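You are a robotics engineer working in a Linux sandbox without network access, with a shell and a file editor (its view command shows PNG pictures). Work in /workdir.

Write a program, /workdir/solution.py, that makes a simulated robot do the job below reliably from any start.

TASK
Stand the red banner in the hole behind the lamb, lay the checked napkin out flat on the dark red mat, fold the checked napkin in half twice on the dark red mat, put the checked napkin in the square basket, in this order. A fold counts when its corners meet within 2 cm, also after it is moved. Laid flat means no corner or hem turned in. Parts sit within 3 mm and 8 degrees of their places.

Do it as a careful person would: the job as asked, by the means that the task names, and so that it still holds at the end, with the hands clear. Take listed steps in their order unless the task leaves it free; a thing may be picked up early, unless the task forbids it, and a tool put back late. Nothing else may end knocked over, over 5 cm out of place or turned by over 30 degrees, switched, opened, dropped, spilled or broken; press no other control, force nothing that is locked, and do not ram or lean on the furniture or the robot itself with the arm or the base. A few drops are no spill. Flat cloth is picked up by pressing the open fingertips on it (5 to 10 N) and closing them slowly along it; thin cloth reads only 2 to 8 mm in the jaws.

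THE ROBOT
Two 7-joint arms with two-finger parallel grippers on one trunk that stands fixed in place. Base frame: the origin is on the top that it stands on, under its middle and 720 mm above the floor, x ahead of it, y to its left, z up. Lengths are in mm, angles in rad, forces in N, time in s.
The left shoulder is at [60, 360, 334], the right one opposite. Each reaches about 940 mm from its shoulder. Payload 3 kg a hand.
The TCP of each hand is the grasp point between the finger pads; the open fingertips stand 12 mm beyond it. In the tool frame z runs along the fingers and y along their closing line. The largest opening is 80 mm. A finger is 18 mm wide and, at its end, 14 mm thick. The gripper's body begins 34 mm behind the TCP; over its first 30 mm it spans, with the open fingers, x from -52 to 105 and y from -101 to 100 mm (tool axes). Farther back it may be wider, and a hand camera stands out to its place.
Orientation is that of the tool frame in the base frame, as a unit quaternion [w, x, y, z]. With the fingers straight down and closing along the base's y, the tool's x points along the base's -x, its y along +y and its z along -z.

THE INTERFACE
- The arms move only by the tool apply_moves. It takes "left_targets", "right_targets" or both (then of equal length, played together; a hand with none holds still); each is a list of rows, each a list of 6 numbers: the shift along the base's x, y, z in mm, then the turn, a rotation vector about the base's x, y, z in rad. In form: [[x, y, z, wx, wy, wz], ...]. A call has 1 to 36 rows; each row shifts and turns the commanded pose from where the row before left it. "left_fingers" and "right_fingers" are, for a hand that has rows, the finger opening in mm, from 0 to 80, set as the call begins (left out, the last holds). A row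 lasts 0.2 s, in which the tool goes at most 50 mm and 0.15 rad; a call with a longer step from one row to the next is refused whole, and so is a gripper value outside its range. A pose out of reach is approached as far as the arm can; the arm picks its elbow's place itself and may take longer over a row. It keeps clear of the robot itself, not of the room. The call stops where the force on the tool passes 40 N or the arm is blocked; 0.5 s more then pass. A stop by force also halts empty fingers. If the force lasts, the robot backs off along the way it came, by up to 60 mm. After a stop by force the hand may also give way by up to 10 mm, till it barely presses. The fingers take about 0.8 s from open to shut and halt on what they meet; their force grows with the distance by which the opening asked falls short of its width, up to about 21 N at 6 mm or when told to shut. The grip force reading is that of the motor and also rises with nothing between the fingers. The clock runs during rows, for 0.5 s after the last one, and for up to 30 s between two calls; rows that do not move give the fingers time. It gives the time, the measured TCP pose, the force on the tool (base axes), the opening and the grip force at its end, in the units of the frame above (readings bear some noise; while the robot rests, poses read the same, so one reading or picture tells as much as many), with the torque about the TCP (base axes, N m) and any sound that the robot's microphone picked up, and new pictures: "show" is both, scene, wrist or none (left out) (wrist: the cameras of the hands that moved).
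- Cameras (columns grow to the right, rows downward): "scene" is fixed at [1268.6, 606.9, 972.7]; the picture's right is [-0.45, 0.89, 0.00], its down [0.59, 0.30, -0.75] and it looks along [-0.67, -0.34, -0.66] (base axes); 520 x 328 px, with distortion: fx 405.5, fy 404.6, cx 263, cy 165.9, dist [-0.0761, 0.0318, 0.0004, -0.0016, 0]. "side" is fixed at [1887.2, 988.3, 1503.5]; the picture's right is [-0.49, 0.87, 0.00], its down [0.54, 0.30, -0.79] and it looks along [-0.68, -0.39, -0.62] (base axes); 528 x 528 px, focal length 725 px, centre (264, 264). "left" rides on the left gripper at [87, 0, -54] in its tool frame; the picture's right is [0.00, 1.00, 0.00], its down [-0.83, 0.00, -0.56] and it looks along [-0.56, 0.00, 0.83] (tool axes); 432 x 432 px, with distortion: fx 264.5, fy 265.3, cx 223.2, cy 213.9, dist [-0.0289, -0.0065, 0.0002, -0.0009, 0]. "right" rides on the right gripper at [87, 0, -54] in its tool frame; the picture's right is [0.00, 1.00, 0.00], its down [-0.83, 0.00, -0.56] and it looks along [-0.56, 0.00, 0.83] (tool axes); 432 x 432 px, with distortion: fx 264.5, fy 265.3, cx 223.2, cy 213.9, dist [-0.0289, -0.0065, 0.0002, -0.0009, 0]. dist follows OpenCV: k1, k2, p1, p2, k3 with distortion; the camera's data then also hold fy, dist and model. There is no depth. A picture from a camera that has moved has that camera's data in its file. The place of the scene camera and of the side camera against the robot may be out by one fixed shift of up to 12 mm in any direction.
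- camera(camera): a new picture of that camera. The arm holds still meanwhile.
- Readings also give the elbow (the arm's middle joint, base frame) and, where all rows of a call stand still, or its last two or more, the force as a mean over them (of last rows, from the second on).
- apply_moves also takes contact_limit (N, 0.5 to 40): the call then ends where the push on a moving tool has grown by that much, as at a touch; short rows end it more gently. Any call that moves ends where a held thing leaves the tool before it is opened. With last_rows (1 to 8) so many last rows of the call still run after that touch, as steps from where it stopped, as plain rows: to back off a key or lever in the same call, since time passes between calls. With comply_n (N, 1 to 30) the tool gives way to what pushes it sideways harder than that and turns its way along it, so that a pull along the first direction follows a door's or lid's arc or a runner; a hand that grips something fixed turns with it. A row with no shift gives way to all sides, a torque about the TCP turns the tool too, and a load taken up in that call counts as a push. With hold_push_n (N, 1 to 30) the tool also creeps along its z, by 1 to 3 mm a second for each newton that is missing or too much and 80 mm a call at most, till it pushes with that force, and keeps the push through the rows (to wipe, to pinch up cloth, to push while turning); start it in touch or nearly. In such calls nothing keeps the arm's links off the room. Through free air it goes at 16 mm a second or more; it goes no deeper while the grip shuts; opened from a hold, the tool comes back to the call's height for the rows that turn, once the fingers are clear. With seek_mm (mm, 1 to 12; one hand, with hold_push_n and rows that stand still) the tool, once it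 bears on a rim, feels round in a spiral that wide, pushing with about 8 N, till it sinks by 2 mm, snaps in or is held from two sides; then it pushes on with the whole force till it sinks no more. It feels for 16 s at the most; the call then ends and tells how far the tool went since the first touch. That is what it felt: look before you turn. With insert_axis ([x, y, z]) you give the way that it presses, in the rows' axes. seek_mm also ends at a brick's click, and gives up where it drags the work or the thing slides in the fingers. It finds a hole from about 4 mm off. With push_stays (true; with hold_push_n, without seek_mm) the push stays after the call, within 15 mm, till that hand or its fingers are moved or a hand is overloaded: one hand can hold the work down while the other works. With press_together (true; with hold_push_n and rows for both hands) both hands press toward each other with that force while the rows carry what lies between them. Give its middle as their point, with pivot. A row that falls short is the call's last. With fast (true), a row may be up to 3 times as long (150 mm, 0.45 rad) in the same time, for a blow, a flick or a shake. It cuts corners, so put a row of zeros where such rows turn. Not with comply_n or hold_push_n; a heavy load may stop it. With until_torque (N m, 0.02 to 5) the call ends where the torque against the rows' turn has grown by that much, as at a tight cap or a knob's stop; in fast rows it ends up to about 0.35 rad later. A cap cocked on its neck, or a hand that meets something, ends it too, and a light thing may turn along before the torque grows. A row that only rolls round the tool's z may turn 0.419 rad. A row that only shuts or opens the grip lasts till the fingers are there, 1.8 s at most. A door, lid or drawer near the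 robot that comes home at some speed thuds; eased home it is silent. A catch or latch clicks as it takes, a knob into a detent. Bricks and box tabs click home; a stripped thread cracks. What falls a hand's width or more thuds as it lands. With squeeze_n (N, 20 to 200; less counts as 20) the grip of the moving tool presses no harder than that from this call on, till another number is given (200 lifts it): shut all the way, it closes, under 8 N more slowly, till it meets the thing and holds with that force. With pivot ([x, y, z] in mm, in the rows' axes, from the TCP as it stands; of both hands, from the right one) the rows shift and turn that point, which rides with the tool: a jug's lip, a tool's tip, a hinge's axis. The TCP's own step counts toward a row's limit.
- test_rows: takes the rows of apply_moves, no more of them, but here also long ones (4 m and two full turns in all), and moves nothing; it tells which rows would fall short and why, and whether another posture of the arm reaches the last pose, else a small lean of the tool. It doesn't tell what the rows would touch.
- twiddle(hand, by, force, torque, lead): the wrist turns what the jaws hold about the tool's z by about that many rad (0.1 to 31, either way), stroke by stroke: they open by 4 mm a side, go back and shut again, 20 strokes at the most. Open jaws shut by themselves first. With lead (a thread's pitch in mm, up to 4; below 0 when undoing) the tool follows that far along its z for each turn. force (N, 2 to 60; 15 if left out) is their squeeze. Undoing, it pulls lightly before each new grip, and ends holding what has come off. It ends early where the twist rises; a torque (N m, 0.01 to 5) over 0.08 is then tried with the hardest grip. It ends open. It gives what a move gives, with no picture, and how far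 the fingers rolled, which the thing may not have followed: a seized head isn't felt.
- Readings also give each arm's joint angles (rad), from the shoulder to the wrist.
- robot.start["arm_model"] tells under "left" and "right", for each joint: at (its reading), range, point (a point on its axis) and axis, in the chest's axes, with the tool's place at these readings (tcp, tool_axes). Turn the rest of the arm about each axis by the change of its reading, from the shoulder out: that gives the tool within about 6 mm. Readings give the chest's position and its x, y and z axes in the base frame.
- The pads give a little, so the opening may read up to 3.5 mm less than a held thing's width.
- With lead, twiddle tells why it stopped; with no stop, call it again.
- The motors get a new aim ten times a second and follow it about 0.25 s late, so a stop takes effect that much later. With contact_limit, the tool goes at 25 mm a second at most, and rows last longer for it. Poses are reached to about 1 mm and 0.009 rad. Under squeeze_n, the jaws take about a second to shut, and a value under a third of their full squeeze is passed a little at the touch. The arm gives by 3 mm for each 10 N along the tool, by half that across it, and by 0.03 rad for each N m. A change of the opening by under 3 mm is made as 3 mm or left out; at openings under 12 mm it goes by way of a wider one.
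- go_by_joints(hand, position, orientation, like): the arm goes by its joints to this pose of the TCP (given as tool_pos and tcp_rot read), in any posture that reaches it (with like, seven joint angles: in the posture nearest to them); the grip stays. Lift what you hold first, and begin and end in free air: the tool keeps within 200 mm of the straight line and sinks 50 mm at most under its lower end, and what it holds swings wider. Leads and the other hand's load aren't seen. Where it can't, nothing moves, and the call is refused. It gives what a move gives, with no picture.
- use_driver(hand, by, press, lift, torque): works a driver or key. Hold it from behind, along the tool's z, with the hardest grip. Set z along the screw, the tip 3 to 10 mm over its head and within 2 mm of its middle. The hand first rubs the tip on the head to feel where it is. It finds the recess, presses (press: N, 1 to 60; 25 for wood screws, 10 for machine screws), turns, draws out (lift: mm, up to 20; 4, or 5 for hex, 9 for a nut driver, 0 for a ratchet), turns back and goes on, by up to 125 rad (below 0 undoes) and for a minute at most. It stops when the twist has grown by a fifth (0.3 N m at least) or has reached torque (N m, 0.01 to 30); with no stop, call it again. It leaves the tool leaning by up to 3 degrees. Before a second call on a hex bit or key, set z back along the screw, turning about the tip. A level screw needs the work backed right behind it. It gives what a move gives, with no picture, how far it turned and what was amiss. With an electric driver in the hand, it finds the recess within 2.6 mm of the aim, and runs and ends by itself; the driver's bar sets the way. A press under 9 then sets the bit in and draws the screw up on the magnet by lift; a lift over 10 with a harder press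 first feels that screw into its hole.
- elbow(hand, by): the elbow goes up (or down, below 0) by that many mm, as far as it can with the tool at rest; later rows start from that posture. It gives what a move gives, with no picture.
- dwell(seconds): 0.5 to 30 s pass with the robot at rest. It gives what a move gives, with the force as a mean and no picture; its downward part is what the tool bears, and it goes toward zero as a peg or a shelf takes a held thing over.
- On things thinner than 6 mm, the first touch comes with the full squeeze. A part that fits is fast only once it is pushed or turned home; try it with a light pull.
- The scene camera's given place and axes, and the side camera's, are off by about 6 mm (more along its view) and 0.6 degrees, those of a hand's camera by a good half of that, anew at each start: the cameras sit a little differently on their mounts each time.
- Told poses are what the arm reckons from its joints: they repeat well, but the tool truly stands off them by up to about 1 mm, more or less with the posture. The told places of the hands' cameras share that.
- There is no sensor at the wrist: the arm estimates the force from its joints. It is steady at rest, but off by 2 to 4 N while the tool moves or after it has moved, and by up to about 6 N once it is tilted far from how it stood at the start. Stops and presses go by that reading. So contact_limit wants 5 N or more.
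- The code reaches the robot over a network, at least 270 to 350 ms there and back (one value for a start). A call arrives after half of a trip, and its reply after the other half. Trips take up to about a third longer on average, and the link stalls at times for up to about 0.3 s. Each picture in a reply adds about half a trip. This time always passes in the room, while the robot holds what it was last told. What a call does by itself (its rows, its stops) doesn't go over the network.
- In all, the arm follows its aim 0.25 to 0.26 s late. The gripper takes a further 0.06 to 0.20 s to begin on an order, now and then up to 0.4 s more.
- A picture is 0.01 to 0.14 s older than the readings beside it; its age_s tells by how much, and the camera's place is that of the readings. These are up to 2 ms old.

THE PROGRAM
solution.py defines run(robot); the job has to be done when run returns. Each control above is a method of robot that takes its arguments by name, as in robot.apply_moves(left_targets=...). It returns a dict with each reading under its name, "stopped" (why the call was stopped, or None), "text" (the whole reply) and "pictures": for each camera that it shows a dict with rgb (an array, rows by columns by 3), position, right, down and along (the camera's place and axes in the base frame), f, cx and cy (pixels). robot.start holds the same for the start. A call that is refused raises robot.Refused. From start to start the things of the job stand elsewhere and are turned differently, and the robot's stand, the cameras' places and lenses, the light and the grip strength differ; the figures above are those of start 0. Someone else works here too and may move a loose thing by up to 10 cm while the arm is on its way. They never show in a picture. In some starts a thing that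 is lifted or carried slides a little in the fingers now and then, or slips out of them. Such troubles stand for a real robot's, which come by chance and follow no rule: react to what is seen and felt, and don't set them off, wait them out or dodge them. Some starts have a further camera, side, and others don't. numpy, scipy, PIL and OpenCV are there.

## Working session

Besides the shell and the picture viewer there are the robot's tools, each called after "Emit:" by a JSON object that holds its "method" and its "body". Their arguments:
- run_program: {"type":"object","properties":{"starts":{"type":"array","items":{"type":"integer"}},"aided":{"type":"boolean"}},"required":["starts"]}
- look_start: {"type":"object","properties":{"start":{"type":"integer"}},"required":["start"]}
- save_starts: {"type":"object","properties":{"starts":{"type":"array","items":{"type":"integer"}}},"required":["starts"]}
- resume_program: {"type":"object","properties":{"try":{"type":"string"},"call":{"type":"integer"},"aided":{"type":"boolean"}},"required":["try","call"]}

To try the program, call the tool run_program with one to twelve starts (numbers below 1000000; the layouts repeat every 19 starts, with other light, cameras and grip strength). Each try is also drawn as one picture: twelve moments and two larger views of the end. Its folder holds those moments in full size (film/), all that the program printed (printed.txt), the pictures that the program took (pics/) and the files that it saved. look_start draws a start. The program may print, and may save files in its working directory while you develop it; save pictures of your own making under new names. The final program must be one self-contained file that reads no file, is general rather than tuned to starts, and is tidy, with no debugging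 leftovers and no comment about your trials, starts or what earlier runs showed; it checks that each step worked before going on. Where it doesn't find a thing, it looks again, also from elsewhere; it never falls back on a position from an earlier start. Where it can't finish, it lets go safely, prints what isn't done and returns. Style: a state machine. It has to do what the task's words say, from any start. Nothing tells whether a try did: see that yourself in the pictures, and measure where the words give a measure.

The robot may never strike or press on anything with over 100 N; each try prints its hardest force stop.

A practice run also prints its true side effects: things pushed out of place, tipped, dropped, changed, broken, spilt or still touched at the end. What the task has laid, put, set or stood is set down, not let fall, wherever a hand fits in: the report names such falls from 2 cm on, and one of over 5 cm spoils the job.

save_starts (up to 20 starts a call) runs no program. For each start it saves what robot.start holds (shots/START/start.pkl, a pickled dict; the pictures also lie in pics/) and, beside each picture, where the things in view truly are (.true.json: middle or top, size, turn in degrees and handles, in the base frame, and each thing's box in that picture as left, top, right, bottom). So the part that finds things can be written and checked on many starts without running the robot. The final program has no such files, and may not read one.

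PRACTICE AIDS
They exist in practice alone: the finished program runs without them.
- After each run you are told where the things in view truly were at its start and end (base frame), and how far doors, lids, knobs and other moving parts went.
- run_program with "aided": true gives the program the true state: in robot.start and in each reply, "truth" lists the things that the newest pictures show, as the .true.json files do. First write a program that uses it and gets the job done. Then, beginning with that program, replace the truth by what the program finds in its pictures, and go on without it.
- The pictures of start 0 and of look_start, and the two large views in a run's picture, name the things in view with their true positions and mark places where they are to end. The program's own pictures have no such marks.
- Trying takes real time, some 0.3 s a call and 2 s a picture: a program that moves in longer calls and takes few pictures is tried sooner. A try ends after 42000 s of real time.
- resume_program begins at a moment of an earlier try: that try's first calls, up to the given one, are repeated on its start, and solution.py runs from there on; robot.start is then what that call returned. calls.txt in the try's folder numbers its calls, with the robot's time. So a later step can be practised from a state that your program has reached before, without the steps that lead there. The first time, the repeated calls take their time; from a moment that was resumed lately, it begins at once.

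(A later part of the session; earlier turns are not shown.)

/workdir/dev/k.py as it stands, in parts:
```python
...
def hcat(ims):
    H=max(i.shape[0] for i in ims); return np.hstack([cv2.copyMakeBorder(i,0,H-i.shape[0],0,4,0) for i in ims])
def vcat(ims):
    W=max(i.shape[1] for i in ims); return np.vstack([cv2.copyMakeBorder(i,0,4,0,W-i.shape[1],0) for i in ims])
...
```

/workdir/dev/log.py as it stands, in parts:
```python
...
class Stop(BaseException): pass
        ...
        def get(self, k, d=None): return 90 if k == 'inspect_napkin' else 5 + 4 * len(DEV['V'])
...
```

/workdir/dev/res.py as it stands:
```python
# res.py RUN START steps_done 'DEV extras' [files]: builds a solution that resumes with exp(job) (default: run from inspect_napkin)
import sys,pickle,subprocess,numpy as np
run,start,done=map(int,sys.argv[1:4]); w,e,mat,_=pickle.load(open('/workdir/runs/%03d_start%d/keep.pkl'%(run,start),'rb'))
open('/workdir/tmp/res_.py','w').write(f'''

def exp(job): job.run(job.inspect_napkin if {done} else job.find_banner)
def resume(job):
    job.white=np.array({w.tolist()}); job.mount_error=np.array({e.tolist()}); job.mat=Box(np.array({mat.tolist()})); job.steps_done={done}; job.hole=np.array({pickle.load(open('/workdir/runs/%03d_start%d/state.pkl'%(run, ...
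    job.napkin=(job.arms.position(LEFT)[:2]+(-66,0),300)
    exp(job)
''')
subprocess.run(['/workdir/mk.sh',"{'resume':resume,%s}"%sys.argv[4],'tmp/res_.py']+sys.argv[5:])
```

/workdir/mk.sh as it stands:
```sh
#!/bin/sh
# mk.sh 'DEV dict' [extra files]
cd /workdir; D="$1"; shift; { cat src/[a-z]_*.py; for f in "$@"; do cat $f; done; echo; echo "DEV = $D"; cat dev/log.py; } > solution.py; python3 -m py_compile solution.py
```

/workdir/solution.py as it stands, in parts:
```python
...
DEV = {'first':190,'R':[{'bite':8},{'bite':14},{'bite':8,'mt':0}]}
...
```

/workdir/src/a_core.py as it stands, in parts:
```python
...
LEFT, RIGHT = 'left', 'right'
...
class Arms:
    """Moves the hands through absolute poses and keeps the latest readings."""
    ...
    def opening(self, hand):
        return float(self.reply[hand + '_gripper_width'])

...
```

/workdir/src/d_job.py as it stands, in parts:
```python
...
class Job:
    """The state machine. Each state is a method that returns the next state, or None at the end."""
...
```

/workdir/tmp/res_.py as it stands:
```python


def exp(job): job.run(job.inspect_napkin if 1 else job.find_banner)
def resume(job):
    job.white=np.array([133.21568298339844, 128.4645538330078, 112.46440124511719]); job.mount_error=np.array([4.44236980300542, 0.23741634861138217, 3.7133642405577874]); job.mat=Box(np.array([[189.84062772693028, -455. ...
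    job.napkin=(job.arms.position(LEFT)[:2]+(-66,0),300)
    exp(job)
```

Emit:
{"method": "run_program", "body": {"starts": [190,191,192,193,194,195], "aided": true}}

```text
start 190: the program ran to its end; ended at 377 s after 127 calls; force stops 0; side effects: none; picture: runs/101_start190/film.png
truly, at the start (base frame, mm): plaster lamb middle [226.0, 230.0, 40.0], turned 152.0 degrees; easter banner middle [435.0, 214.0, 73.0], turned -84.0 degrees; checked napkin middle [599.0, 322.0, 11.0], its own corners [[504.0, 440.0, 1.0], [507.0, 224.0, 1.0], [690.0, 192.0, 1.0], [683.0, 427.0, 1.0]], 48% lying open; dark red mat top [447.0, -151.0, 4.0], turned -90.0 degrees; square basket top [361.0, 413.0, 5.0], turned -90.0 degrees; square basket middle [361.0, 413.0, 15.0], turned -90.0 degrees; white egg middle [546.0, 742.0, 71.0], turned 0.0 degrees; dark red mat middle [447.0, -151.0, 2.0], turned -90.0 degrees; dye bowl middle [290.0, 750.0, 80.0], turned 0.0 degrees; banner block middle [432.0, 241.0, 12.0], turned -84.0 degrees; white egg middle [494.0, 794.0, 71.0], turned 0.0 degrees; boiled egg tray middle [520.0, 820.0, 50.0], turned 90.0 degrees
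truly, at the end (base frame, mm): plaster lamb middle [226.0, 231.0, 40.0], turned 152.0 degrees; easter banner middle [287.0, 193.0, 71.0], turned -37.0 degrees; checked napkin middle [374.0, 412.0, 10.0], its own corners [[285.0, 381.0, 20.0], [282.0, 370.0, 10.0], [286.0, 371.0, 10.0], [287.0, 373.0, 6.0]], 26% lying open; dark red mat top [447.0, -151.0, 4.0], turned -90.0 degrees; square basket top [361.0, 413.0, 5.0], turned -90.0 degrees; square basket middle [361.0, 413.0, 15.0], turned -90.0 degrees; banner block middle [431.0, 241.0, 12.0], turned -84.0 degrees; small t-shirt middle [369.0, -584.0, 52.0], its own corners (two of the hem, then the upper outer ends) [[479.0, -559.0, 55.0], [476.0, -634.0, 49.0], [397.0, -651.0, 51.0], [400.0, -521.0, 52.0]], the middle of its top edge [480.0, -582.0, 51.0], 29% lying open; folded t-shirt middle [376.0, -582.0, 31.0], turned -89.0 degrees; folded t-shirt middle [387.0, -589.0, 10.0], turned -91.0 degrees; white egg middle [546.0, 742.0, 71.0], turned 0.0 degrees; dye bowl middle [290.0, 750.0, 80.0], turned 0.0 degrees; white egg middle [494.0, 794.0, 71.0], turned 0.0 degrees; dark red mat middle [447.0, -151.0, 2.0], turned -90.0 degrees; boiled egg tray middle [520.0, 820.0, 50.0], turned 90.0 degrees
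{bite:8} find plan [0.48] fetc [0.77] spre [1.00] smoo [1.00] fold [0.52/10,12] fold [0.28/29] s29=0.28/29 n10=0.27/13 s21=0.26/27 n0=0.25/16 s15=0.26/21 n0=0.26/16 tow_ [0.26/16] t=377 real 542

start 191: the program ran to its end; ended at 412 s after 147 calls; force stops 0; side effects: none; picture: runs/101_start191/film.png
truly, at the start (base frame, mm): plaster lamb middle [292.0, 217.0, 40.0], turned 162.0 degrees; easter banner middle [437.0, 200.0, 73.0], turned -83.0 degrees; checked napkin middle [599.0, 322.0, 11.0], its own corners [[504.0, 440.0, 1.0], [507.0, 224.0, 1.0], [690.0, 192.0, 1.0], [683.0, 427.0, 1.0]], 48% lying open; dark red mat top [414.0, -150.0, 4.0], turned -90.0 degrees; square basket top [361.0, 413.0, 5.0], turned -90.0 degrees; square basket middle [361.0, 413.0, 15.0], turned -90.0 degrees; dark red mat middle [414.0, -150.0, 2.0], turned -90.0 degrees; banner block middle [433.0, 227.0, 12.0], turned -83.0 degrees; white egg middle [546.0, 742.0, 71.0], turned 0.0 degrees; dye bowl middle [290.0, 750.0, 80.0], turned 0.0 degrees
truly, at the end (base frame, mm): plaster lamb middle [292.0, 217.0, 40.0], turned 162.0 degrees; easter banner middle [359.0, 189.0, 71.0], turned -31.0 degrees; checked napkin middle [374.0, 416.0, 11.0], its own corners [[286.0, 408.0, 11.0], [277.0, 388.0, 15.0], [286.0, 389.0, 6.0], [280.0, 394.0, 6.0]], 26% lying open; dark red mat top [414.0, -150.0, 4.0], turned -90.0 degrees; square basket top [361.0, 413.0, 5.0], turned -90.0 degrees; square basket middle [361.0, 413.0, 15.0], turned -90.0 degrees; banner block middle [434.0, 226.0, 12.0], turned -83.0 degrees; small t-shirt middle [369.0, -584.0, 52.0], its own corners (two of the hem, then the upper outer ends) [[479.0, -559.0, 55.0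], [476.0, -634.0, 49.0], [397.0, -651.0, 51.0], [400.0, -521.0, 52.0]], the middle of its top edge [480.0, -582.0, 51.0], 29% lying open; folded t-shirt middle [376.0, -582.0, 31.0], turned -89.0 degrees; folded t-shirt middle [387.0, -589.0, 10.0], turned -91.0 degrees; dark red mat middle [414.0, -150.0, 2.0], turned -90.0 degrees
check_basket: the napkin does not lie folded in the basket
shake_out_napkin: no corner of the napkin can be reached
shake_out_napkin: no corner of the napkin can be reached
shake_out_napkin: no corner of the napkin can be reached
shake_out_napkin: no corner of the napkin can be reached
shake_out_napkin: no corner of the napkin can be reached
Giving up: shake_out_napkin does not succeed.
Not done: lay the napkin out flat on the mat.
Not done: fold the napkin in half.
Not done: fold the napkin in half again.
Not done: put the napkin in the basket.
{bite:14} find plan [0.48] fetc [0.77] spre [1.00] smoo [1.00] fold [0.52/9,11] fold [0.27/30] s29=0.27/30 n14=0.28/28 s20=0.25/28 n0=0.26/15 s16=0.26/27 n0=0.26/22 tow_ [0.26/22] [0.26/22] shak [0.26/22] shak [0.26/22] shak [0.26/22] shak [0.26/22] shak [0.26/22] t=412 real 597

start 192: the program ran to its end; ended at 405 s after 140 calls; force stops 0; side effects: none; picture: runs/101_start192/film.png
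truly, at the start (base frame, mm): plaster lamb middle [277.0, 204.0, 40.0], turned -178.0 degrees; easter banner middle [411.0, 214.0, 73.0], turned -78.0 degrees; checked napkin middle [599.0, 322.0, 11.0], its own corners [[504.0, 440.0, 1.0], [507.0, 224.0, 1.0], [690.0, 192.0, 1.0], [683.0, 427.0, 1.0]], 48% lying open; dark red mat top [414.0, -145.0, 4.0], turned -89.0 degrees; square basket top [361.0, 413.0, 5.0], turned -90.0 degrees; square basket middle [361.0, 413.0, 15.0], turned -90.0 degrees; banner block middle [406.0, 241.0, 12.0], turned -78.0 degrees; dark red mat middle [414.0, -145.0, 2.0], turned -89.0 degrees; dye bowl middle [290.0, 750.0, 80.0], turned 0.0 degrees; white egg middle [546.0, 742.0, 71.0], turned 0.0 degrees; white egg middle [494.0, 794.0, 71.0], turned 0.0 degrees
truly, at the end (base frame, mm): plaster lamb middle [277.0, 204.0, 40.0], turned -178.0 degrees; easter banner middle [346.0, 193.0, 71.0], turned -27.0 degrees; checked napkin middle [377.0, 413.0, 11.0], its own corners [[284.0, 380.0, 11.0], [287.0, 377.0, 14.0], [290.0, 377.0, 11.0], [287.0, 378.0, 7.0]], 26% lying open; dark red mat top [414.0, -145.0, 4.0], turned -89.0 degrees; square basket top [361.0, 413.0, 5.0], turned -90.0 degrees; square basket middle [361.0, 413.0, 15.0], turned -90.0 degrees; banner block middle [406.0, 241.0, 12.0], turned -79.0 degrees; small t-shirt middle [369.0, -584.0, 52.0], its own corners (two of the hem, then the upper outer ends) [[479.0, -559.0, 55.0], [476.0, -634.0, 49.0], [397.0, -651.0, 51.0], [400.0, -521.0, 52.0]], the middle of its top edge [480.0, -582.0, 51.0], 29% lying open; folded t-shirt middle [376.0, -582.0, 31.0], turned -89.0 degrees; folded t-shirt middle [387.0, -589.0, 10.0], turned -91.0 degrees; white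 egg middle [546.0, 742.0, 71.0], turned 0.0 degrees; dye bowl middle [290.0, 750.0, 80.0], turned 0.0 degrees; white egg middle [494.0, 794.0, 71.0], turned 0.0 degrees; boiled egg tray middle [520.0, 820.0, 50.0], turned 90.0 degrees
check_basket: the napkin does not lie folded in the basket
shake_out_napkin: no corner of the napkin can be reached
shake_out_napkin: no corner of the napkin can be reached
shake_out_napkin: no corner of the napkin can be reached
shake_out_napkin: no corner of the napkin can be reached
shake_out_napkin: no corner of the napkin can be reached
Giving up: shake_out_napkin does not succeed.
Not done: lay the napkin out flat on the mat.
Not done: fold the napkin in half.
Not done: fold the napkin in half again.
Not done: put the napkin in the basket.
{bite:8,mt:0} find plan [0.48] fetc [0.76] spre [0.99] smoo [1.00] fold [0.52/4,11] fold [0.28/28] s16=0.26/16 n11=0.25/16 s9=0.26/8 n0=0.26/7 tow_ [0.26/7] [0.26/7] shak [0.26/7] shak [0.26/7] shak [0.26/7] shak [0.26/7] shak [0.26/7] t=405 real 546

start 193: the program ran to its end; ended at 746 s after 244 calls; force stops 0; side effects: none; picture: runs/101_start193/film.png
truly, at the start (base frame, mm): plaster lamb middle [225.0, 224.0, 40.0], turned 161.0 degrees; easter banner middle [430.0, 217.0, 73.0], turned -98.0 degrees; checked napkin middle [599.0, 322.0, 11.0], its own corners [[504.0, 440.0, 1.0], [507.0, 224.0, 1.0], [690.0, 192.0, 1.0], [683.0, 427.0, 1.0]], 48% lying open; dark red mat top [419.0, -157.0, 4.0], turned -89.0 degrees; square basket top [361.0, 413.0, 5.0], turned -90.0 degrees; square basket middle [361.0, 413.0, 15.0], turned -90.0 degrees; dye bowl middle [290.0, 750.0, 80.0], turned 0.0 degrees; white egg middle [546.0, 742.0, 71.0], turned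 0.0 degrees; banner block middle [433.0, 244.0, 12.0], turned -98.0 degrees; white egg middle [494.0, 794.0, 71.0], turned 0.0 degrees; dark red mat middle [419.0, -157.0, 2.0], turned -89.0 degrees; boiled egg tray middle [520.0, 820.0, 50.0], turned 90.0 degrees
truly, at the end (base frame, mm): plaster lamb middle [225.0, 224.0, 40.0], turned 162.0 degrees; easter banner middle [291.0, 196.0, 71.0], turned -34.0 degrees; checked napkin middle [507.0, -54.0, 6.0], its own corners [[660.0, -202.0, 5.0], [379.0, -197.0, 5.0], [354.0, 86.0, 5.0], [638.0, 65.0, 8.0]], 90% lying open; dark red mat top [419.0, -157.0, 4.0], turned -89.0 degrees; square basket top [355.0, 410.0, 5.0], turned -92.0 degrees; dark red mat middle [419.0, -157.0, 2.0], turned -89.0 degrees; banner block middle [432.0, 244.0, 12.0], turned -97.0 degrees
check_basket: the napkin does not lie folded in the basket
shake_out_napkin: stopped in row 4 (left hand): the held thing left the tool
Giving up: inspect_napkin does not succeed.
Not done: lay the napkin out flat on the mat.
Not done: fold the napkin in half.
Not done: fold the napkin in half again.
Not done: put the napkin in the basket.
{bite:8} find plan [0.48] fetc [0.75] spre [1.00] smoo [1.00] fold [0.52/7,11] fold [0.26/13] s0=0.26/13 n0=0.26/10 s13=0.20/32 n0=0.19/28 s0=0.20/17 n12=0.19/16 tow_ [0.19/16] [0.19/16] shak [0.21/15,50] shak [0.40] shak [0.39] spre [0.47] spre [0.54] spre [0.58] shak [0.59] spre t=746 real 1295

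start 194: the program ran to its end; ended at 735 s after 231 calls; force stops 0; side effects: none; picture: runs/101_start194/film.png
truly, at the start (base frame, mm): plaster lamb middle [275.0, 246.0, 40.0], turned 169.0 degrees; easter banner middle [432.0, 209.0, 73.0], turned -103.0 degrees; checked napkin middle [599.0, 322.0, 11.0], its own corners [[504.0, 440.0, 1.0], [507.0, 224.0, 1.0], [690.0, 192.0, 1.0], [683.0, 427.0, 1.0]], 48% lying open; dark red mat top [438.0, -153.0, 4.0], turned -91.0 degrees; square basket top [361.0, 413.0, 5.0], turned -90.0 degrees; square basket middle [361.0, 413.0, 15.0], turned -90.0 degrees; dye bowl middle [290.0, 750.0, 80.0], turned 0.0 degrees; white egg middle [546.0, 742.0, 71.0], turned 0.0 degrees; dark red mat middle [438.0, -153.0, 2.0], turned -91.0 degrees; white egg middle [494.0, 794.0, 71.0], turned 0.0 degrees; banner block middle [438.0, 236.0, 12.0], turned -103.0 degrees; boiled egg tray middle [520.0, 820.0, 50.0], turned 90.0 degrees; white egg middle [546.0, 846.0, 71.0], turned 0.0 degrees
truly, at the end (base frame, mm): plaster lamb middle [275.0, 246.0, 40.0], turned 169.0 degrees; easter banner middle [345.0, 226.0, 71.0], turned -25.0 degrees; checked napkin middle [501.0, -94.0, 8.0], its own corners [[349.0, -223.0, 5.0], [370.0, 45.0, 12.0], [546.0, 37.0, 5.0], [588.0, -215.0, 29.0]], 69% lying open; dark red mat top [438.0, -153.0, 4.0], turned -91.0 degrees; square basket top [361.0, 413.0, 5.0], turned -90.0 degrees; dark red mat middle [438.0, -153.0, 2.0], turned -91.0 degrees; small t-shirt middle [369.0, -584.0, 52.0], its own corners (two of the hem, then the upper outer ends) [[479.0, -559.0, 55.0], [476.0, -634.0, 49.0], [397.0, -651.0, 51.0], [400.0, -521.0, 52.0]], the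 middle of its top edge [480.0, -582.0, 51.0], 29% lying open; folded t-shirt middle [376.0, -582.0, 31.0], turned -89.0 degrees; folded t-shirt middle [387.0, -589.0, 10.0], turned -91.0 degrees
check_basket: the napkin does not lie folded in the basket
shake_out_napkin: the left hand holds no cloth
Giving up: inspect_napkin does not succeed.
Not done: lay the napkin out flat on the mat.
Not done: fold the napkin in half.
Not done: fold the napkin in half again.
Not done: put the napkin in the basket.
{bite:14} find plan [0.48] fetc [0.76] spre [0.99] smoo [1.00] fold [0.52/4,9] fold [0.26/14] s12=0.26/14 n0=0.26/13 s0=0.20/41 n0=0.18/27 s14=0.19/45 n0=0.19/42 tow_ [0.19/42] [0.19/42] shak [0.19/19] shak [0.19/39] shak [0.40] shak [0.37] shak [0.48] open [0.47] spre [0.69] spre t=734 real 1186

start 195: the program ran to its end; ended at 415 s after 139 calls; force stops 0; side effects: none; picture: runs/101_start195/film.png
truly, at the start (base frame, mm): plaster lamb middle [269.0, 225.0, 40.0], turned 163.0 degrees; easter banner middle [439.0, 226.0, 73.0], turned -88.0 degrees; checked napkin middle [599.0, 322.0, 11.0], its own corners [[504.0, 440.0, 1.0], [507.0, 224.0, 1.0], [690.0, 192.0, 1.0], [683.0, 427.0, 1.0]], 48% lying open; dark red mat top [398.0, -149.0, 4.0], turned -90.0 degrees; square basket top [361.0, 413.0, 5.0], turned -90.0 degrees; square basket middle [361.0, 413.0, 15.0], turned -90.0 degrees; banner block middle [438.0, 254.0, 12.0], turned -88.0 degrees; dark red mat middle [398.0, -149.0, 2.0], turned -90.0 degrees; dye bowl middle [290.0, 750.0, 80.0], turned 0.0 degrees; boiled egg tray middle [520.0, 820.0, 50.0], turned 90.0 degrees
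truly, at the end (base frame, mm): plaster lamb middle [268.0, 226.0, 40.0], turned 163.0 degrees; easter banner middle [335.0, 199.0, 71.0], turned -32.0 degrees; checked napkin middle [371.0, 406.0, 13.0], its own corners [[284.0, 391.0, 13.0], [277.0, 390.0, 21.0], [281.0, 381.0, 25.0], [287.0, 397.0, 9.0]], 26% lying open; dark red mat top [398.0, -149.0, 4.0], turned -90.0 degrees; square basket top [361.0, 413.0, 5.0], turned -90.0 degrees; square basket middle [361.0, 413.0, 15.0], turned -90.0 degrees; banner block middle [437.0, 253.0, 12.0], turned -88.0 degrees; small t-shirt middle [369.0, -584.0, 52.0], its own corners (two of the hem, then the upper outer ends) [[479.0, -559.0, 55.0], [476.0, -634.0, 49.0], [397.0, -651.0, 51.0], [400.0, -521.0, 52.0]], the middle of its top edge [480.0, -582.0, 51.0], 29% lying open; folded t-shirt middle [376.0, -582.0, 31.0], turned -89.0 degrees; folded t-shirt middle [387.0, -589.0, 10.0], turned -91.0 degrees; white egg middle [546.0, 742.0, 71.0], turned 0.0 degrees; dye bowl middle [290.0, 750.0, 80.0], turned 0.0 degrees; white egg middle [494.0, 794.0, 71.0], turned 0.0 degrees
check_basket: the napkin does not lie folded in the basket
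shake_out_napkin: no corner of the napkin can be reached
shake_out_napkin: no corner of the napkin can be reached
shake_out_napkin: no corner of the napkin can be reached
shake_out_napkin: no corner of the napkin can be reached
shake_out_napkin: no corner of the napkin can be reached
Giving up: shake_out_napkin does not succeed.
Not done: lay the napkin out flat on the mat.
Not done: fold the napkin in half.
Not done: fold the napkin in half again.
Not done: put the napkin in the basket.
{bite:8,mt:0} find plan [0.48] fetc [0.74] spre [1.00] smoo [1.00] fold [0.49/13,15] fold [0.26/22] s15=0.26/23 n13=0.25/23 s13=0.27/23 n10=0.26/23 tow_ [0.26/23] [0.26/23] shak [0.26/23] shak [0.26/23] shak [0.26/23] shak [0.26/23] shak [0.26/23] t=415 real 592
```

```bash
cd /workdir; for s in 190 191 192 193 194 195; do echo "# $s"; awk '/== spread/{f=1} /== check_bask/{exit} f&&/nap /' runs/101_start$s/log.txt | cut -c11-90 | awk '!(substr($0,1,1)=="Q" && $1==p){print} {p=$1}'; done; python3 dev/iv.py 101 190 1:7
```

```text
# 190
625,112,5 333,102,14 333,-197,5 629,-186,5 top14 open1.00 d01,23,03,12,02,13=[29
637,116,5 340,98,14 344,-198,5 641,-187,5 top14 open1.00 d01,23,03,12,02,13=[298
H c0=628,14,5 c1=329,14,13 top17 3-0 (-10,-6,0) 2-1 (-6,-5,-7)
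Q29 c1=464,26,16 top22 rel3,2,1 (-9,-13,0) (-16,-24,4) (-9,-22,11)
Q13 c1=466,36,17 top34 rel3,2,1 (-8,-7,-8) (-6,-10,0) (-4,-6,2)
Q19 c1=465,17,36 top47 rel3,2,1 (-7,5,-18) (-6,4,-10) (-10,-7,-4)
Q27 c1=289,364,11 top34 rel3,2,1 (7,-25,-8) (6,-21,-4) (3,-23,-3)
Q16 c1=286,371,12 top34 rel3,2,1 (0,-8,-14) (0,-10,-10) (-4,-11,-9)
Q20 c1=284,366,10 top34 rel3,2,1 (7,-18,-8) (6,-15,-5) (2,-17,-4)
Q16 c1=282,370,10 top25 rel3,2,1 (2,-8,-14) (1,-10,-10) (-3,-11,-10)
# 191
625,115,5 333,106,11 334,-193,12 628,-184,5 top13 open1.00 d01,23,03,12,02,13=[2
639,117,5 342,102,12 345,-194,12 641,-186,5 top13 open1.00 d01,23,03,12,02,13=[2
H c0=624,19,5 c1=324,17,12 top17 3-0 (-8,-7,0) 2-1 (-5,-3,-7)
Q29 c1=459,24,14 top23 rel3,2,1 (-10,-13,0) (-16,-25,0) (-12,-22,9)
Q28 c1=460,30,11 top22 rel3,2,1 (-10,-13,2) (-15,-24,0) (-12,-18,6)
Q17 c1=469,29,31 top52 rel3,2,1 (-3,2,-12) (0,-1,-17) (-5,4,-9)
Q28 c1=294,378,9 top41 rel3,2,1 (4,-20,-8) (13,-24,-7) (1,-21,-5)
Q14 c1=283,389,14 top38 rel3,2,1 (-1,-7,-8) (6,-11,-8) (-7,-8,-2)
Q26 c1=283,383,8 top38 rel3,2,1 (-1,-22,-3) (6,-26,-3) (-6,-21,-1)
Q22 c1=277,388,15 top34 rel3,2,1 (-6,-14,-5) (0,-19,-5) (-9,-20,4)
# 192
628,114,5 332,103,5 335,-195,5 630,-181,5 top19 open0.99 d01,23,03,12,02,13=[296
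641,120,5 343,101,5 348,-194,5 643,-183,5 top10 open1.00 d01,23,03,12,02,13=[299
H c0=627,18,5 c1=328,15,5 top17 3-0 (-9,-6,0) 2-1 (-4,-1,0)
Q27 c1=462,26,8 top33 rel3,2,1 (-8,-13,0) (-15,-23,2) (-9,-24,3)
Q10 c1=470,28,39 top51 rel3,2,1 (2,-4,-6) (3,-5,-3) (0,-4,4)
Q15 c1=294,375,11 top40 rel3,2,1 (6,-13,-5) (11,-11,0) (6,-10,0)
Q16 c1=291,378,22 top37 rel3,2,1 (5,-3,-12) (7,-6,-7) (3,-9,3)
Q7 c1=289,373,11 top36 rel3,2,1 (2,-6,-2) (6,-5,0) (3,-5,3)
# 193
631,104,5 335,97,5 334,-201,5 627,-195,5 top11 open1.00 d01,23,03,12,02,13=[296,
642,107,5 344,93,5 348,-204,5 643,-196,5 top10 open1.00 d01,23,03,12,02,13=[298,
H c0=626,5,5 c1=326,7,8 top17 3-0 (-8,-7,0) 2-1 (-3,-6,-1)
Q13 c1=458,11,10 top32 rel3,2,1 (-1,-5,1) (-4,-12,4) (-2,-10,5)
Q9 c1=457,17,14 top31 rel3,2,1 (-5,-2,-5) (-7,-6,-1) (-9,-4,0)
Q31 c1=460,-7,40 top51 rel3,2,1 (2,-3,15) (3,-4,17) (1,-20,24)
Q32 c1=297,388,31 top35 rel3,2,1 (3,-10,0) (4,-13,0) (18,2,25)
Q28 c1=286,394,32 top38 rel3,2,1 (4,-4,3) (-3,-8,13) (6,9,26)
Q16 c1=280,392,13 top35 rel3,2,1 (1,-9,0) (-3,-9,1) (1,6,7)
# 194
641,104,5 343,106,5 335,-192,5 628,-189,5 top19 open0.99 d01,23,03,12,02,13=[298
650,108,5 351,103,5 345,-195,5 642,-194,5 top10 open1.00 d01,23,03,12,02,13=[299
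H c0=625,13,5 c1=325,11,5 top17 3-0 (-7,-6,0) 2-1 (-4,-1,0)
Q13 c1=459,16,7 top26 rel3,2,1 (-5,-13,0) (-9,-6,1) (-6,-11,2)
Q16 c1=462,14,42 top52 rel3,2,1 (5,-7,-3) (-2,0,10) (-1,-2,12)
Q40 c1=288,372,6 top40 rel3,2,1 (17,-37,0) (-3,-30,0) (-2,-40,0)
Q27 c1=283,380,19 top40 rel3,2,1 (10,-20,0) (-8,-24,8) (-9,-22,13)
Q44 c1=282,372,6 top38 rel3,2,1 (5,-20,-2) (-16,-33,-2) (-12,-43,-2)
Q41 c1=275,390,10 top37 rel3,2,1 (4,-20,-2) (-20,-33,1) (-17,-38,2)
# 195
635,115,5 336,108,5 333,-190,5 627,-186,5 top11 open1.00 d01,23,03,12,02,13=[299
644,117,5 345,105,5 345,-193,5 643,-184,5 top9 open1.00 d01,23,03,12,02,13=[299,
H c0=643,-15,5 c1=345,17,6 top28 3-0 (-12,4,0) 2-1 (-14,-6,0)
Q22 c1=473,30,10 top30 rel3,2,1 (10,15,0) (1,4,3) (20,8,5)
Q23 c1=290,385,19 top50 rel3,2,1 (3,2,0) (4,-18,12) (2,-4,11)
Q22 c1=287,385,28 top46 rel3,2,1 (0,6,-4) (2,-6,15) (-2,4,16)
Q23 c1=277,390,21 top38 rel3,2,1 (3,6,-4) (-3,-10,12) (-7,-1,8)
```

View /workdir/tmp/m.png

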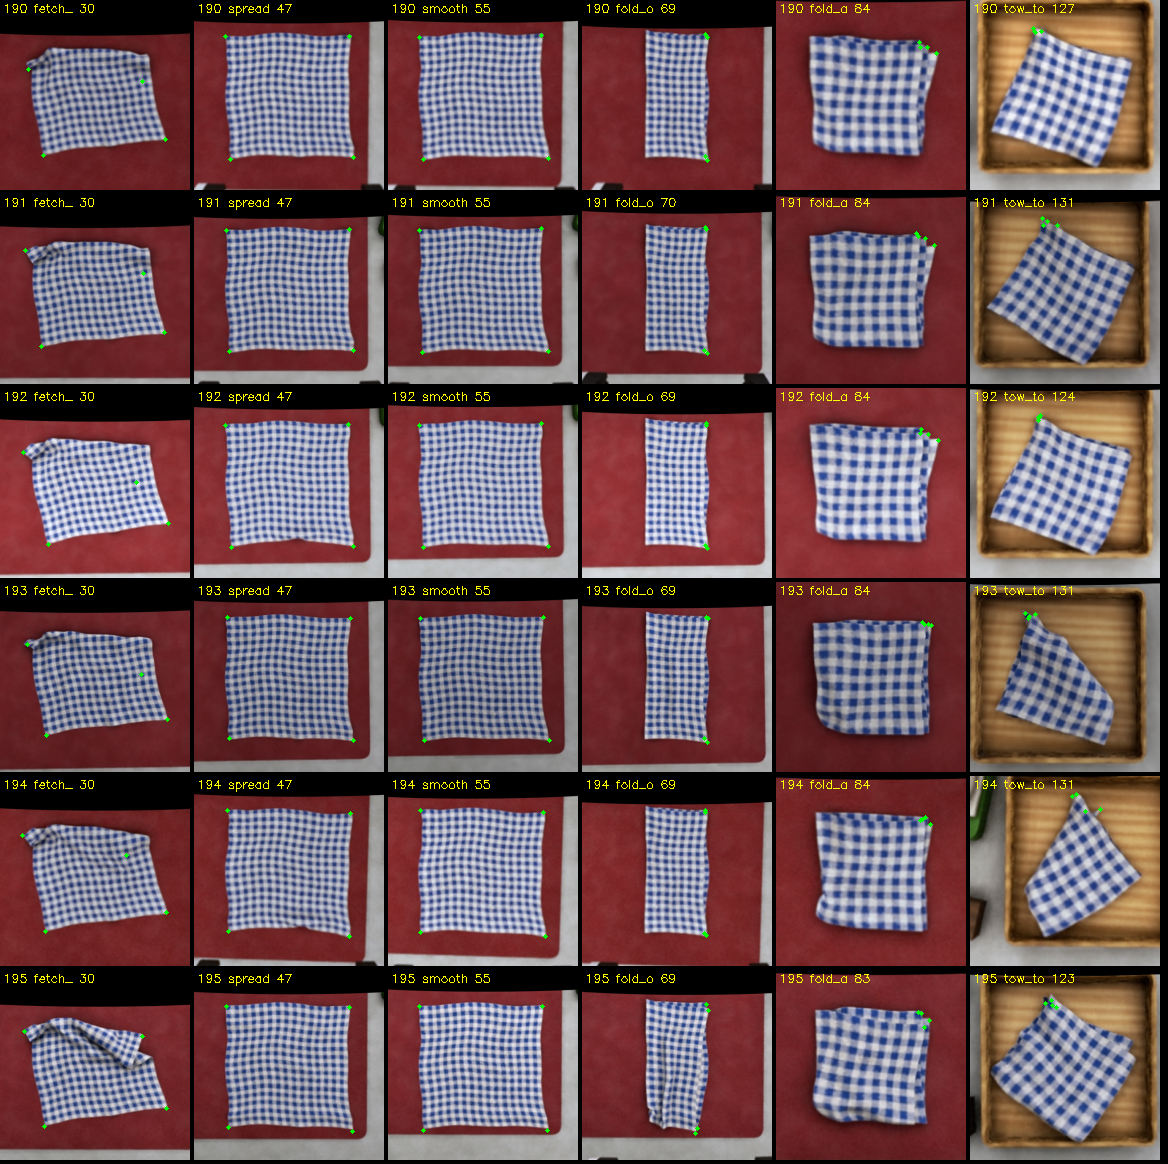

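```bash
cd /workdir; cat dev/x26.py; cat dev/ls.py; for s in 193 194; do awk '/== tow/{f=1} f' runs/101_start$s/log.txt | grep -v nap | cut -c1-90 | sed -n 1,20p; done
```

```text
def tow_to_basket(self):
    arms = self.arms; STATE[0]='tow_to_basket'; LOG('== tow_to_basket after call',NCALL[0])
    ref=[None]
    def say(tag,keep=False):
        arms.go(LEFT, picture=True)
        if not keep: ref[0]=(at(arms.position(LEFT),0),bearing(arms.rotation(LEFT)[:,1])+90)
        o,course=ref[0]
        C=np.array(TR['checked napkin']['own_corners']); A=np.array([at(heading(course),0),at(heading(course+90),0),UP])
        print('%s #%d w%.1f Q%d '%(tag,NCALL[0],arms.opening(LEFT),max(norm(C[i]-C[j]) for i,j in combinations(range(4),2)))+''.join('(%d,%d,%d)'%tuple(A@(C[i]-o)) for i in (0,3,2,1)))
    basket = self.basket = self.search('the basket', find_basket)
    corner = self.napkin.corner_toward(heading(self.napkin.box.yaw + 135))
    place=corner.point+PAR('bite',28)*corner.inward; R=tool(bearing(corner.inward))
    arms.travel(LEFT, at(place, 54), R, fingers=80)
    self.press({LEFT:(place,R)},MAT_TOP,0.3); say('down')
    for w in (50,35,20): arms.follow({LEFT:[(None,None)]*2},fingers=w); say('c')
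    arms.set_fingers([LEFT],0); say('shut')
    arms.rise([LEFT], 26, step=4); say('up')
    start, entry = arms.aim[LEFT][0][:2], basket.yaw + PAR('entry',28)
    def before(distance): return basket.centre + distance * heading(entry)
    gate = before(200)
    lane = [start, start + (-10, 30), start + (10, 60), start + (70, 70), (LANE_X - 40, start[1] + 80),
                (LANE_X, start[1] + 140), (LANE_X, gate[1] - 60), (LANE_X - 20, gate[1]), gate + (30, 8), gate]
    T=list(towing(lane, bearing(-corner.inward), PAR('trail',80)))
    arms.follow({LEFT: [(at(p, 26), tool(course - 180)) for p, course in T]}, step=16); say('gate')
    descent = PAR('desc',((165, 70), (90, 70), (40, 62), (-10, 50), (-50, 36), (-70, 20)))
    arms.follow({LEFT: [(at(before(distance), z), tool(entry, PAR('p1',5))) for distance, z in descent]}, step=10); say('in')
    for w in (14,26,44): arms.follow({LEFT:[(None,None)]*2},fingers=w); say('o')
    arms.go(LEFT, at(before(-60), 66), step=15); say('off',True)
    self.pat(before(-72)); say('pat',True)
    arms.go(LEFT, at(before(0), 140), tool(entry, 20), step=15); say('end',True)
Job.tow_to_basket=tow_to_basket
# ls.py RUN[:start] n cam [size]: the last n pictures of a camera
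from k import *
a=sys.argv[1].split(':'); cam=sys.argv[3]
fs=sorted(glob.glob('/workdir/runs/%03d_start%s/pics/*_%s.png'%(int(a[0]),a[1] if len(a)>1 else '*',cam)))
fs=eval('fs[%s]'%sys.argv[2]); S=int((sys.argv+[0])[4] or 216); ims=[]
for f in fs:
    im=cv2.imread(f)
    if len(sys.argv)>5: im=im[170:400,108:338]
    if cam=='scene': im=im[130:290,230:390]
    if cam=='side': im=im[220:440,190:410]
    im=cv2.resize(im,(S,S),interpolation=cv2.INTER_AREA if S<im.shape[0] else cv2.INTER_CUBIC); cv2.putText(im,f.split('/')[-1][:3],(3,12),0,0.4,(0,255,255),1); ims.append(im)
sheet(ims,1320//S)
== tow_to_basket after call 84
  #85 t270 l [482.1, 319.6, 426.3] F[1, 2, 0] w79.6 
  #86 t274 l [502.2, -26.5, 68.6] F[1, 1, 1] w79.6 
  #87 t275 l [502.4, -26.0, 68.4] F[0, 1, 1] w79.6 
    s0=0.26/13
  #88 t277 l [468.9, 13.1, 48.3] F[-1, 1, 2] w45.6 
  #89 t279 l [468.3, 12.7, 19.5] F[0, 2, 4] w45.6 
  #90 t282 l [468.5, 12.1, 19.7] F[-1, 0, 6] w2.7 
  #91 t284 l [468.4, 12.1, 19.9] F[0, 0, 0] w29.6 
  #92 t285 l [468.1, 12.8, 48.0] F[-1, 3, -1] w29.6 
  #93 t287 l [512.3, -32.4, 69.6] F[-2, 1, 1] w79.9 
  #94 t288 l [512.3, -32.3, 69.6] F[-1, 1, 1] w79.9 
    n0=0.26/10
  #95 t290 l [475.0, -5.2, 49.0] F[-2, 0, 1] w79.9 
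  #96 t293 l [475.7, -5.1, 17.6] F[1, 2, 3] w79.9 
  #97 t297 l [474.8, -5.4, 17.5] F[0, 2, 4] w3.7 
  #98 t299 l [475.1, -5.2, 26.1] F[1, 1, 0] w3.7 
  #99 t307 l [635.4, 317.9, 26.8] F[-1, 1, 1] w3.4 
  #100 t311 l [568.2, 478.7, 26.5] F[2, 2, 1] w3.4 
  #101 t319 l [311.4, 381.5, 21.2] F[1, 2, 2] w3.4 
== tow_to_basket after call 84
  #85 t269 l [483.1, 327.9, 425.6] F[-1, -1, 1] w79.9 
  #86 t274 l [498.5, -20.5, 68.1] F[-1, 0, 0] w79.9 
  #87 t274 l [498.6, -20.2, 68.3] F[-1, 0, 0] w79.9 
    s12=0.26/14
  #88 t277 l [471.7, 13.7, 47.6] F[0, 0, -1] w45.5 
  #89 t279 l [470.1, 14.1, 18.4] F[1, 1, 1] w45.5 
  #90 t282 l [470.1, 14.6, 18.6] F[1, 0, 3] w3.0 
  #91 t284 l [470.2, 14.6, 18.3] F[1, 0, 2] w29.7 
  #92 t285 l [469.3, 15.0, 47.9] F[-1, 0, 0] w30.0 
  #93 t287 l [512.1, -32.0, 69.4] F[-1, 0, -1] w79.9 
  #94 t288 l [512.1, -32.2, 69.6] F[-1, 1, -1] w79.9 
    n0=0.26/13
  #95 t290 l [472.1, 5.6, 49.4] F[1, 0, 0] w79.9 
  #96 t293 l [472.9, 4.4, 16.3] F[0, 0, 0] w79.5 
  #97 t297 l [472.7, 4.2, 16.3] F[0, 0, 0] w3.0 
  #98 t299 l [472.1, 4.1, 25.7] F[1, -1, -1] w3.0 
  #99 t307 l [635.3, 325.3, 26.1] F[0, 0, 0] w3.0 
  #100 t311 l [561.0, 477.7, 26.3] F[-1, 2, 1] w3.0 
  #101 t319 l [309.6, 385.5, 20.0] F[0, 1, 0] w3.0 
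```

```bash
cd /workdir; cat > dev/film.py <<'E'

_follow=Arms.follow
def follow(self,paths,**o):
    n=len(next(iter(paths.values())))
    if STATE[0] in DEV.get('film',()) and 'fingers' not in o and n>5 and np.ndim(o.get('step',1))==0 and self.opening(LEFT)<9:
        self.MAX_ROWS=DEV.get('rows',4); DEV['pics']=[STATE[0]]
    try: _follow(self,paths,**o)
    finally: self.MAX_ROWS=36; DEV['pics']=[]
Arms.follow=follow
E
cat > dev/x33.py <<'E'

def pat(self,*a): raise Stop
Job.pat_corners=pat
E
python3 dev/res.py 101 193 3 "'film':['tow_to_basket']" dev/film.py dev/x33.py
```

```text
(no output)
```

Emit:
{"method": "resume_program", "body": {"try": "101_start193", "call": 84, "aided": true}}

```text
start 193: the program ran to its end; ended at 351 s after 40 calls; force stops 0; side effects: checked napkin is still touched; picture: runs/102_start193/film.png
truly, at the start (base frame, mm): plaster lamb middle [225.0, 224.0, 40.0], turned 161.0 degrees; easter banner middle [430.0, 217.0, 73.0], turned -98.0 degrees; checked napkin middle [599.0, 322.0, 11.0], its own corners [[504.0, 440.0, 1.0], [507.0, 224.0, 1.0], [690.0, 192.0, 1.0], [683.0, 427.0, 1.0]], 48% lying open; dark red mat top [419.0, -157.0, 4.0], turned -89.0 degrees; square basket top [361.0, 413.0, 5.0], turned -90.0 degrees; square basket middle [361.0, 413.0, 15.0], turned -90.0 degrees; dye bowl middle [290.0, 750.0, 80.0], turned 0.0 degrees; white egg middle [546.0, 742.0, 71.0], turned 0.0 degrees; banner block middle [433.0, 244.0, 12.0], turned -98.0 degrees; white egg middle [494.0, 794.0, 71.0], turned 0.0 degrees; dark red mat middle [419.0, -157.0, 2.0], turned -89.0 degrees; boiled egg tray middle [520.0, 820.0, 50.0], turned 90.0 degrees
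truly, at the end (base frame, mm): plaster lamb middle [225.0, 224.0, 40.0], turned 162.0 degrees; easter banner middle [291.0, 196.0, 71.0], turned -34.0 degrees; checked napkin middle [380.0, 398.0, 21.0], its own corners [[283.0, 386.0, 11.0], [289.0, 394.0, 46.0], [287.0, 377.0, 26.0], [286.0, 386.0, 16.0]], 21% lying open; dark red mat top [419.0, -157.0, 4.0], turned -89.0 degrees; square basket top [361.0, 413.0, 5.0], turned -90.0 degrees; square basket middle [361.0, 413.0, 15.0], turned -90.0 degrees; banner block middle [432.0, 244.0, 12.0], turned -97.0 degrees; small t-shirt middle [369.0, -584.0, 52.0], its own corners (two of the hem, then the upper outer ends) [[479.0, -559.0, 55.0], [476.0, -634.0, 49.0], [397.0, -651.0, 51.0], [400.0, -521.0, 52.0]], the middle of its top edge [480.0, -582.0, 51.0], 29% lying open; folded t-shirt middle [376.0, -582.0, 31.0], turned -89.0 degrees; folded t-shirt middle [387.0, -589.0, 10.0], turned -91.0 degrees; dark red mat middle [419.0, -157.0, 2.0], turned -89.0 degrees
[0.26/13] s0=0.26/13 n11=0.26/17 tow_ t=351 real 253
```

```bash
cd /workdir; python3 dev/res.py 101 194 3 "'film':['tow_to_basket'],'bite':14" dev/film.py dev/x33.py
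```

```text
(no output)
```

Emit:
{"method": "resume_program", "body": {"try": "101_start194", "call": 84, "aided": true}}

```text
start 194: the program ran to its end; ended at 353 s after 40 calls; force stops 0; side effects: checked napkin is still touched; picture: runs/103_start194/film.png
truly, at the start (base frame, mm): plaster lamb middle [275.0, 246.0, 40.0], turned 169.0 degrees; easter banner middle [432.0, 209.0, 73.0], turned -103.0 degrees; checked napkin middle [599.0, 322.0, 11.0], its own corners [[504.0, 440.0, 1.0], [507.0, 224.0, 1.0], [690.0, 192.0, 1.0], [683.0, 427.0, 1.0]], 48% lying open; dark red mat top [438.0, -153.0, 4.0], turned -91.0 degrees; square basket top [361.0, 413.0, 5.0], turned -90.0 degrees; square basket middle [361.0, 413.0, 15.0], turned -90.0 degrees; dye bowl middle [290.0, 750.0, 80.0], turned 0.0 degrees; white egg middle [546.0, 742.0, 71.0], turned 0.0 degrees; dark red mat middle [438.0, -153.0, 2.0], turned -91.0 degrees; white egg middle [494.0, 794.0, 71.0], turned 0.0 degrees; banner block middle [438.0, 236.0, 12.0], turned -103.0 degrees; boiled egg tray middle [520.0, 820.0, 50.0], turned 90.0 degrees; white egg middle [546.0, 846.0, 71.0], turned 0.0 degrees
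truly, at the end (base frame, mm): plaster lamb middle [275.0, 246.0, 40.0], turned 169.0 degrees; easter banner middle [345.0, 226.0, 71.0], turned -25.0 degrees; checked napkin middle [387.0, 409.0, 22.0], its own corners [[290.0, 395.0, 9.0], [294.0, 401.0, 58.0], [294.0, 403.0, 59.0], [299.0, 385.0, 12.0]], 23% lying open; dark red mat top [438.0, -153.0, 4.0], turned -91.0 degrees; square basket top [361.0, 413.0, 5.0], turned -90.0 degrees; square basket middle [361.0, 413.0, 15.0], turned -90.0 degrees; banner block middle [437.0, 235.0, 12.0], turned -102.0 degrees; small t-shirt middle [369.0, -584.0, 52.0], its own corners (two of the hem, then the upper outer ends) [[479.0, -559.0, 55.0], [476.0, -634.0, 49.0], [397.0, -651.0, 51.0], [400.0, -521.0, 52.0]], the middle of its top edge [480.0, -582.0, 51.0], 29% lying open; folded t-shirt middle [376.0, -582.0, 31.0], turned -89.0 degrees; folded t-shirt middle [387.0, -589.0, 10.0], turned -91.0 degrees; dye bowl middle [290.0, 750.0, 80.0], turned 0.0 degrees; white egg middle [546.0, 742.0, 71.0], turned 0.0 degrees; white egg middle [494.0, 794.0, 71.0], turned 0.0 degrees; dark red mat middle [438.0, -153.0, 2.0], turned -91.0 degrees
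[0.26/14] s11=0.26/14 n5=0.26/19 tow_ t=353 real 265
```

```bash
cd /workdir; cat > dev/fm.py <<'E'
# fm.py size cam RUN...: pictures of a fixed camera cropped round the napkin
from k import *
import json
S=int(sys.argv[1]); cam=sys.argv[2]; rows=[]
for run in sys.argv[3:]:
    ims=[]; a=run.split(':')
    for f in sorted(glob.glob('/workdir/runs/%03d_start%s/pics/*_%s.png'%(int(a[0]),a[1] if len(a)>1 else '*',cam)))[1:]:
        im=cv2.imread(f); b,g,r=np.moveaxis(im.astype(float),-1,0); m=(b>1.25*r)&(b>1.12*g)&(b>60); m[:im.shape[0]//3]=0; m[:,int(im.shape[1]*.76):]=0; m[:,:120]=0
        y,x=np.unravel_index(np.argmax(ndimage.gaussian_filter(m*1.,12)),m.shape); h=52
        im=cv2.resize(cv2.getRectSubPix(im,(2*h,2*h),(float(x),float(y))),(S,S),interpolation=cv2.INTER_CUBIC); cv2.putText(im,f.split('/')[-1][:3],(3,12),0,0.4,(0,255,255),1); ims.append(im)
    n=1560//(S+4); rows+=[hcat(ims[i:i+n]) for i in range(0,len(ims),n)]
cv2.imwrite('/workdir/tmp/m.png',vcat(rows))
E
python3 dev/fm.py 190 scene 102 103
```

```text
(no output)
```

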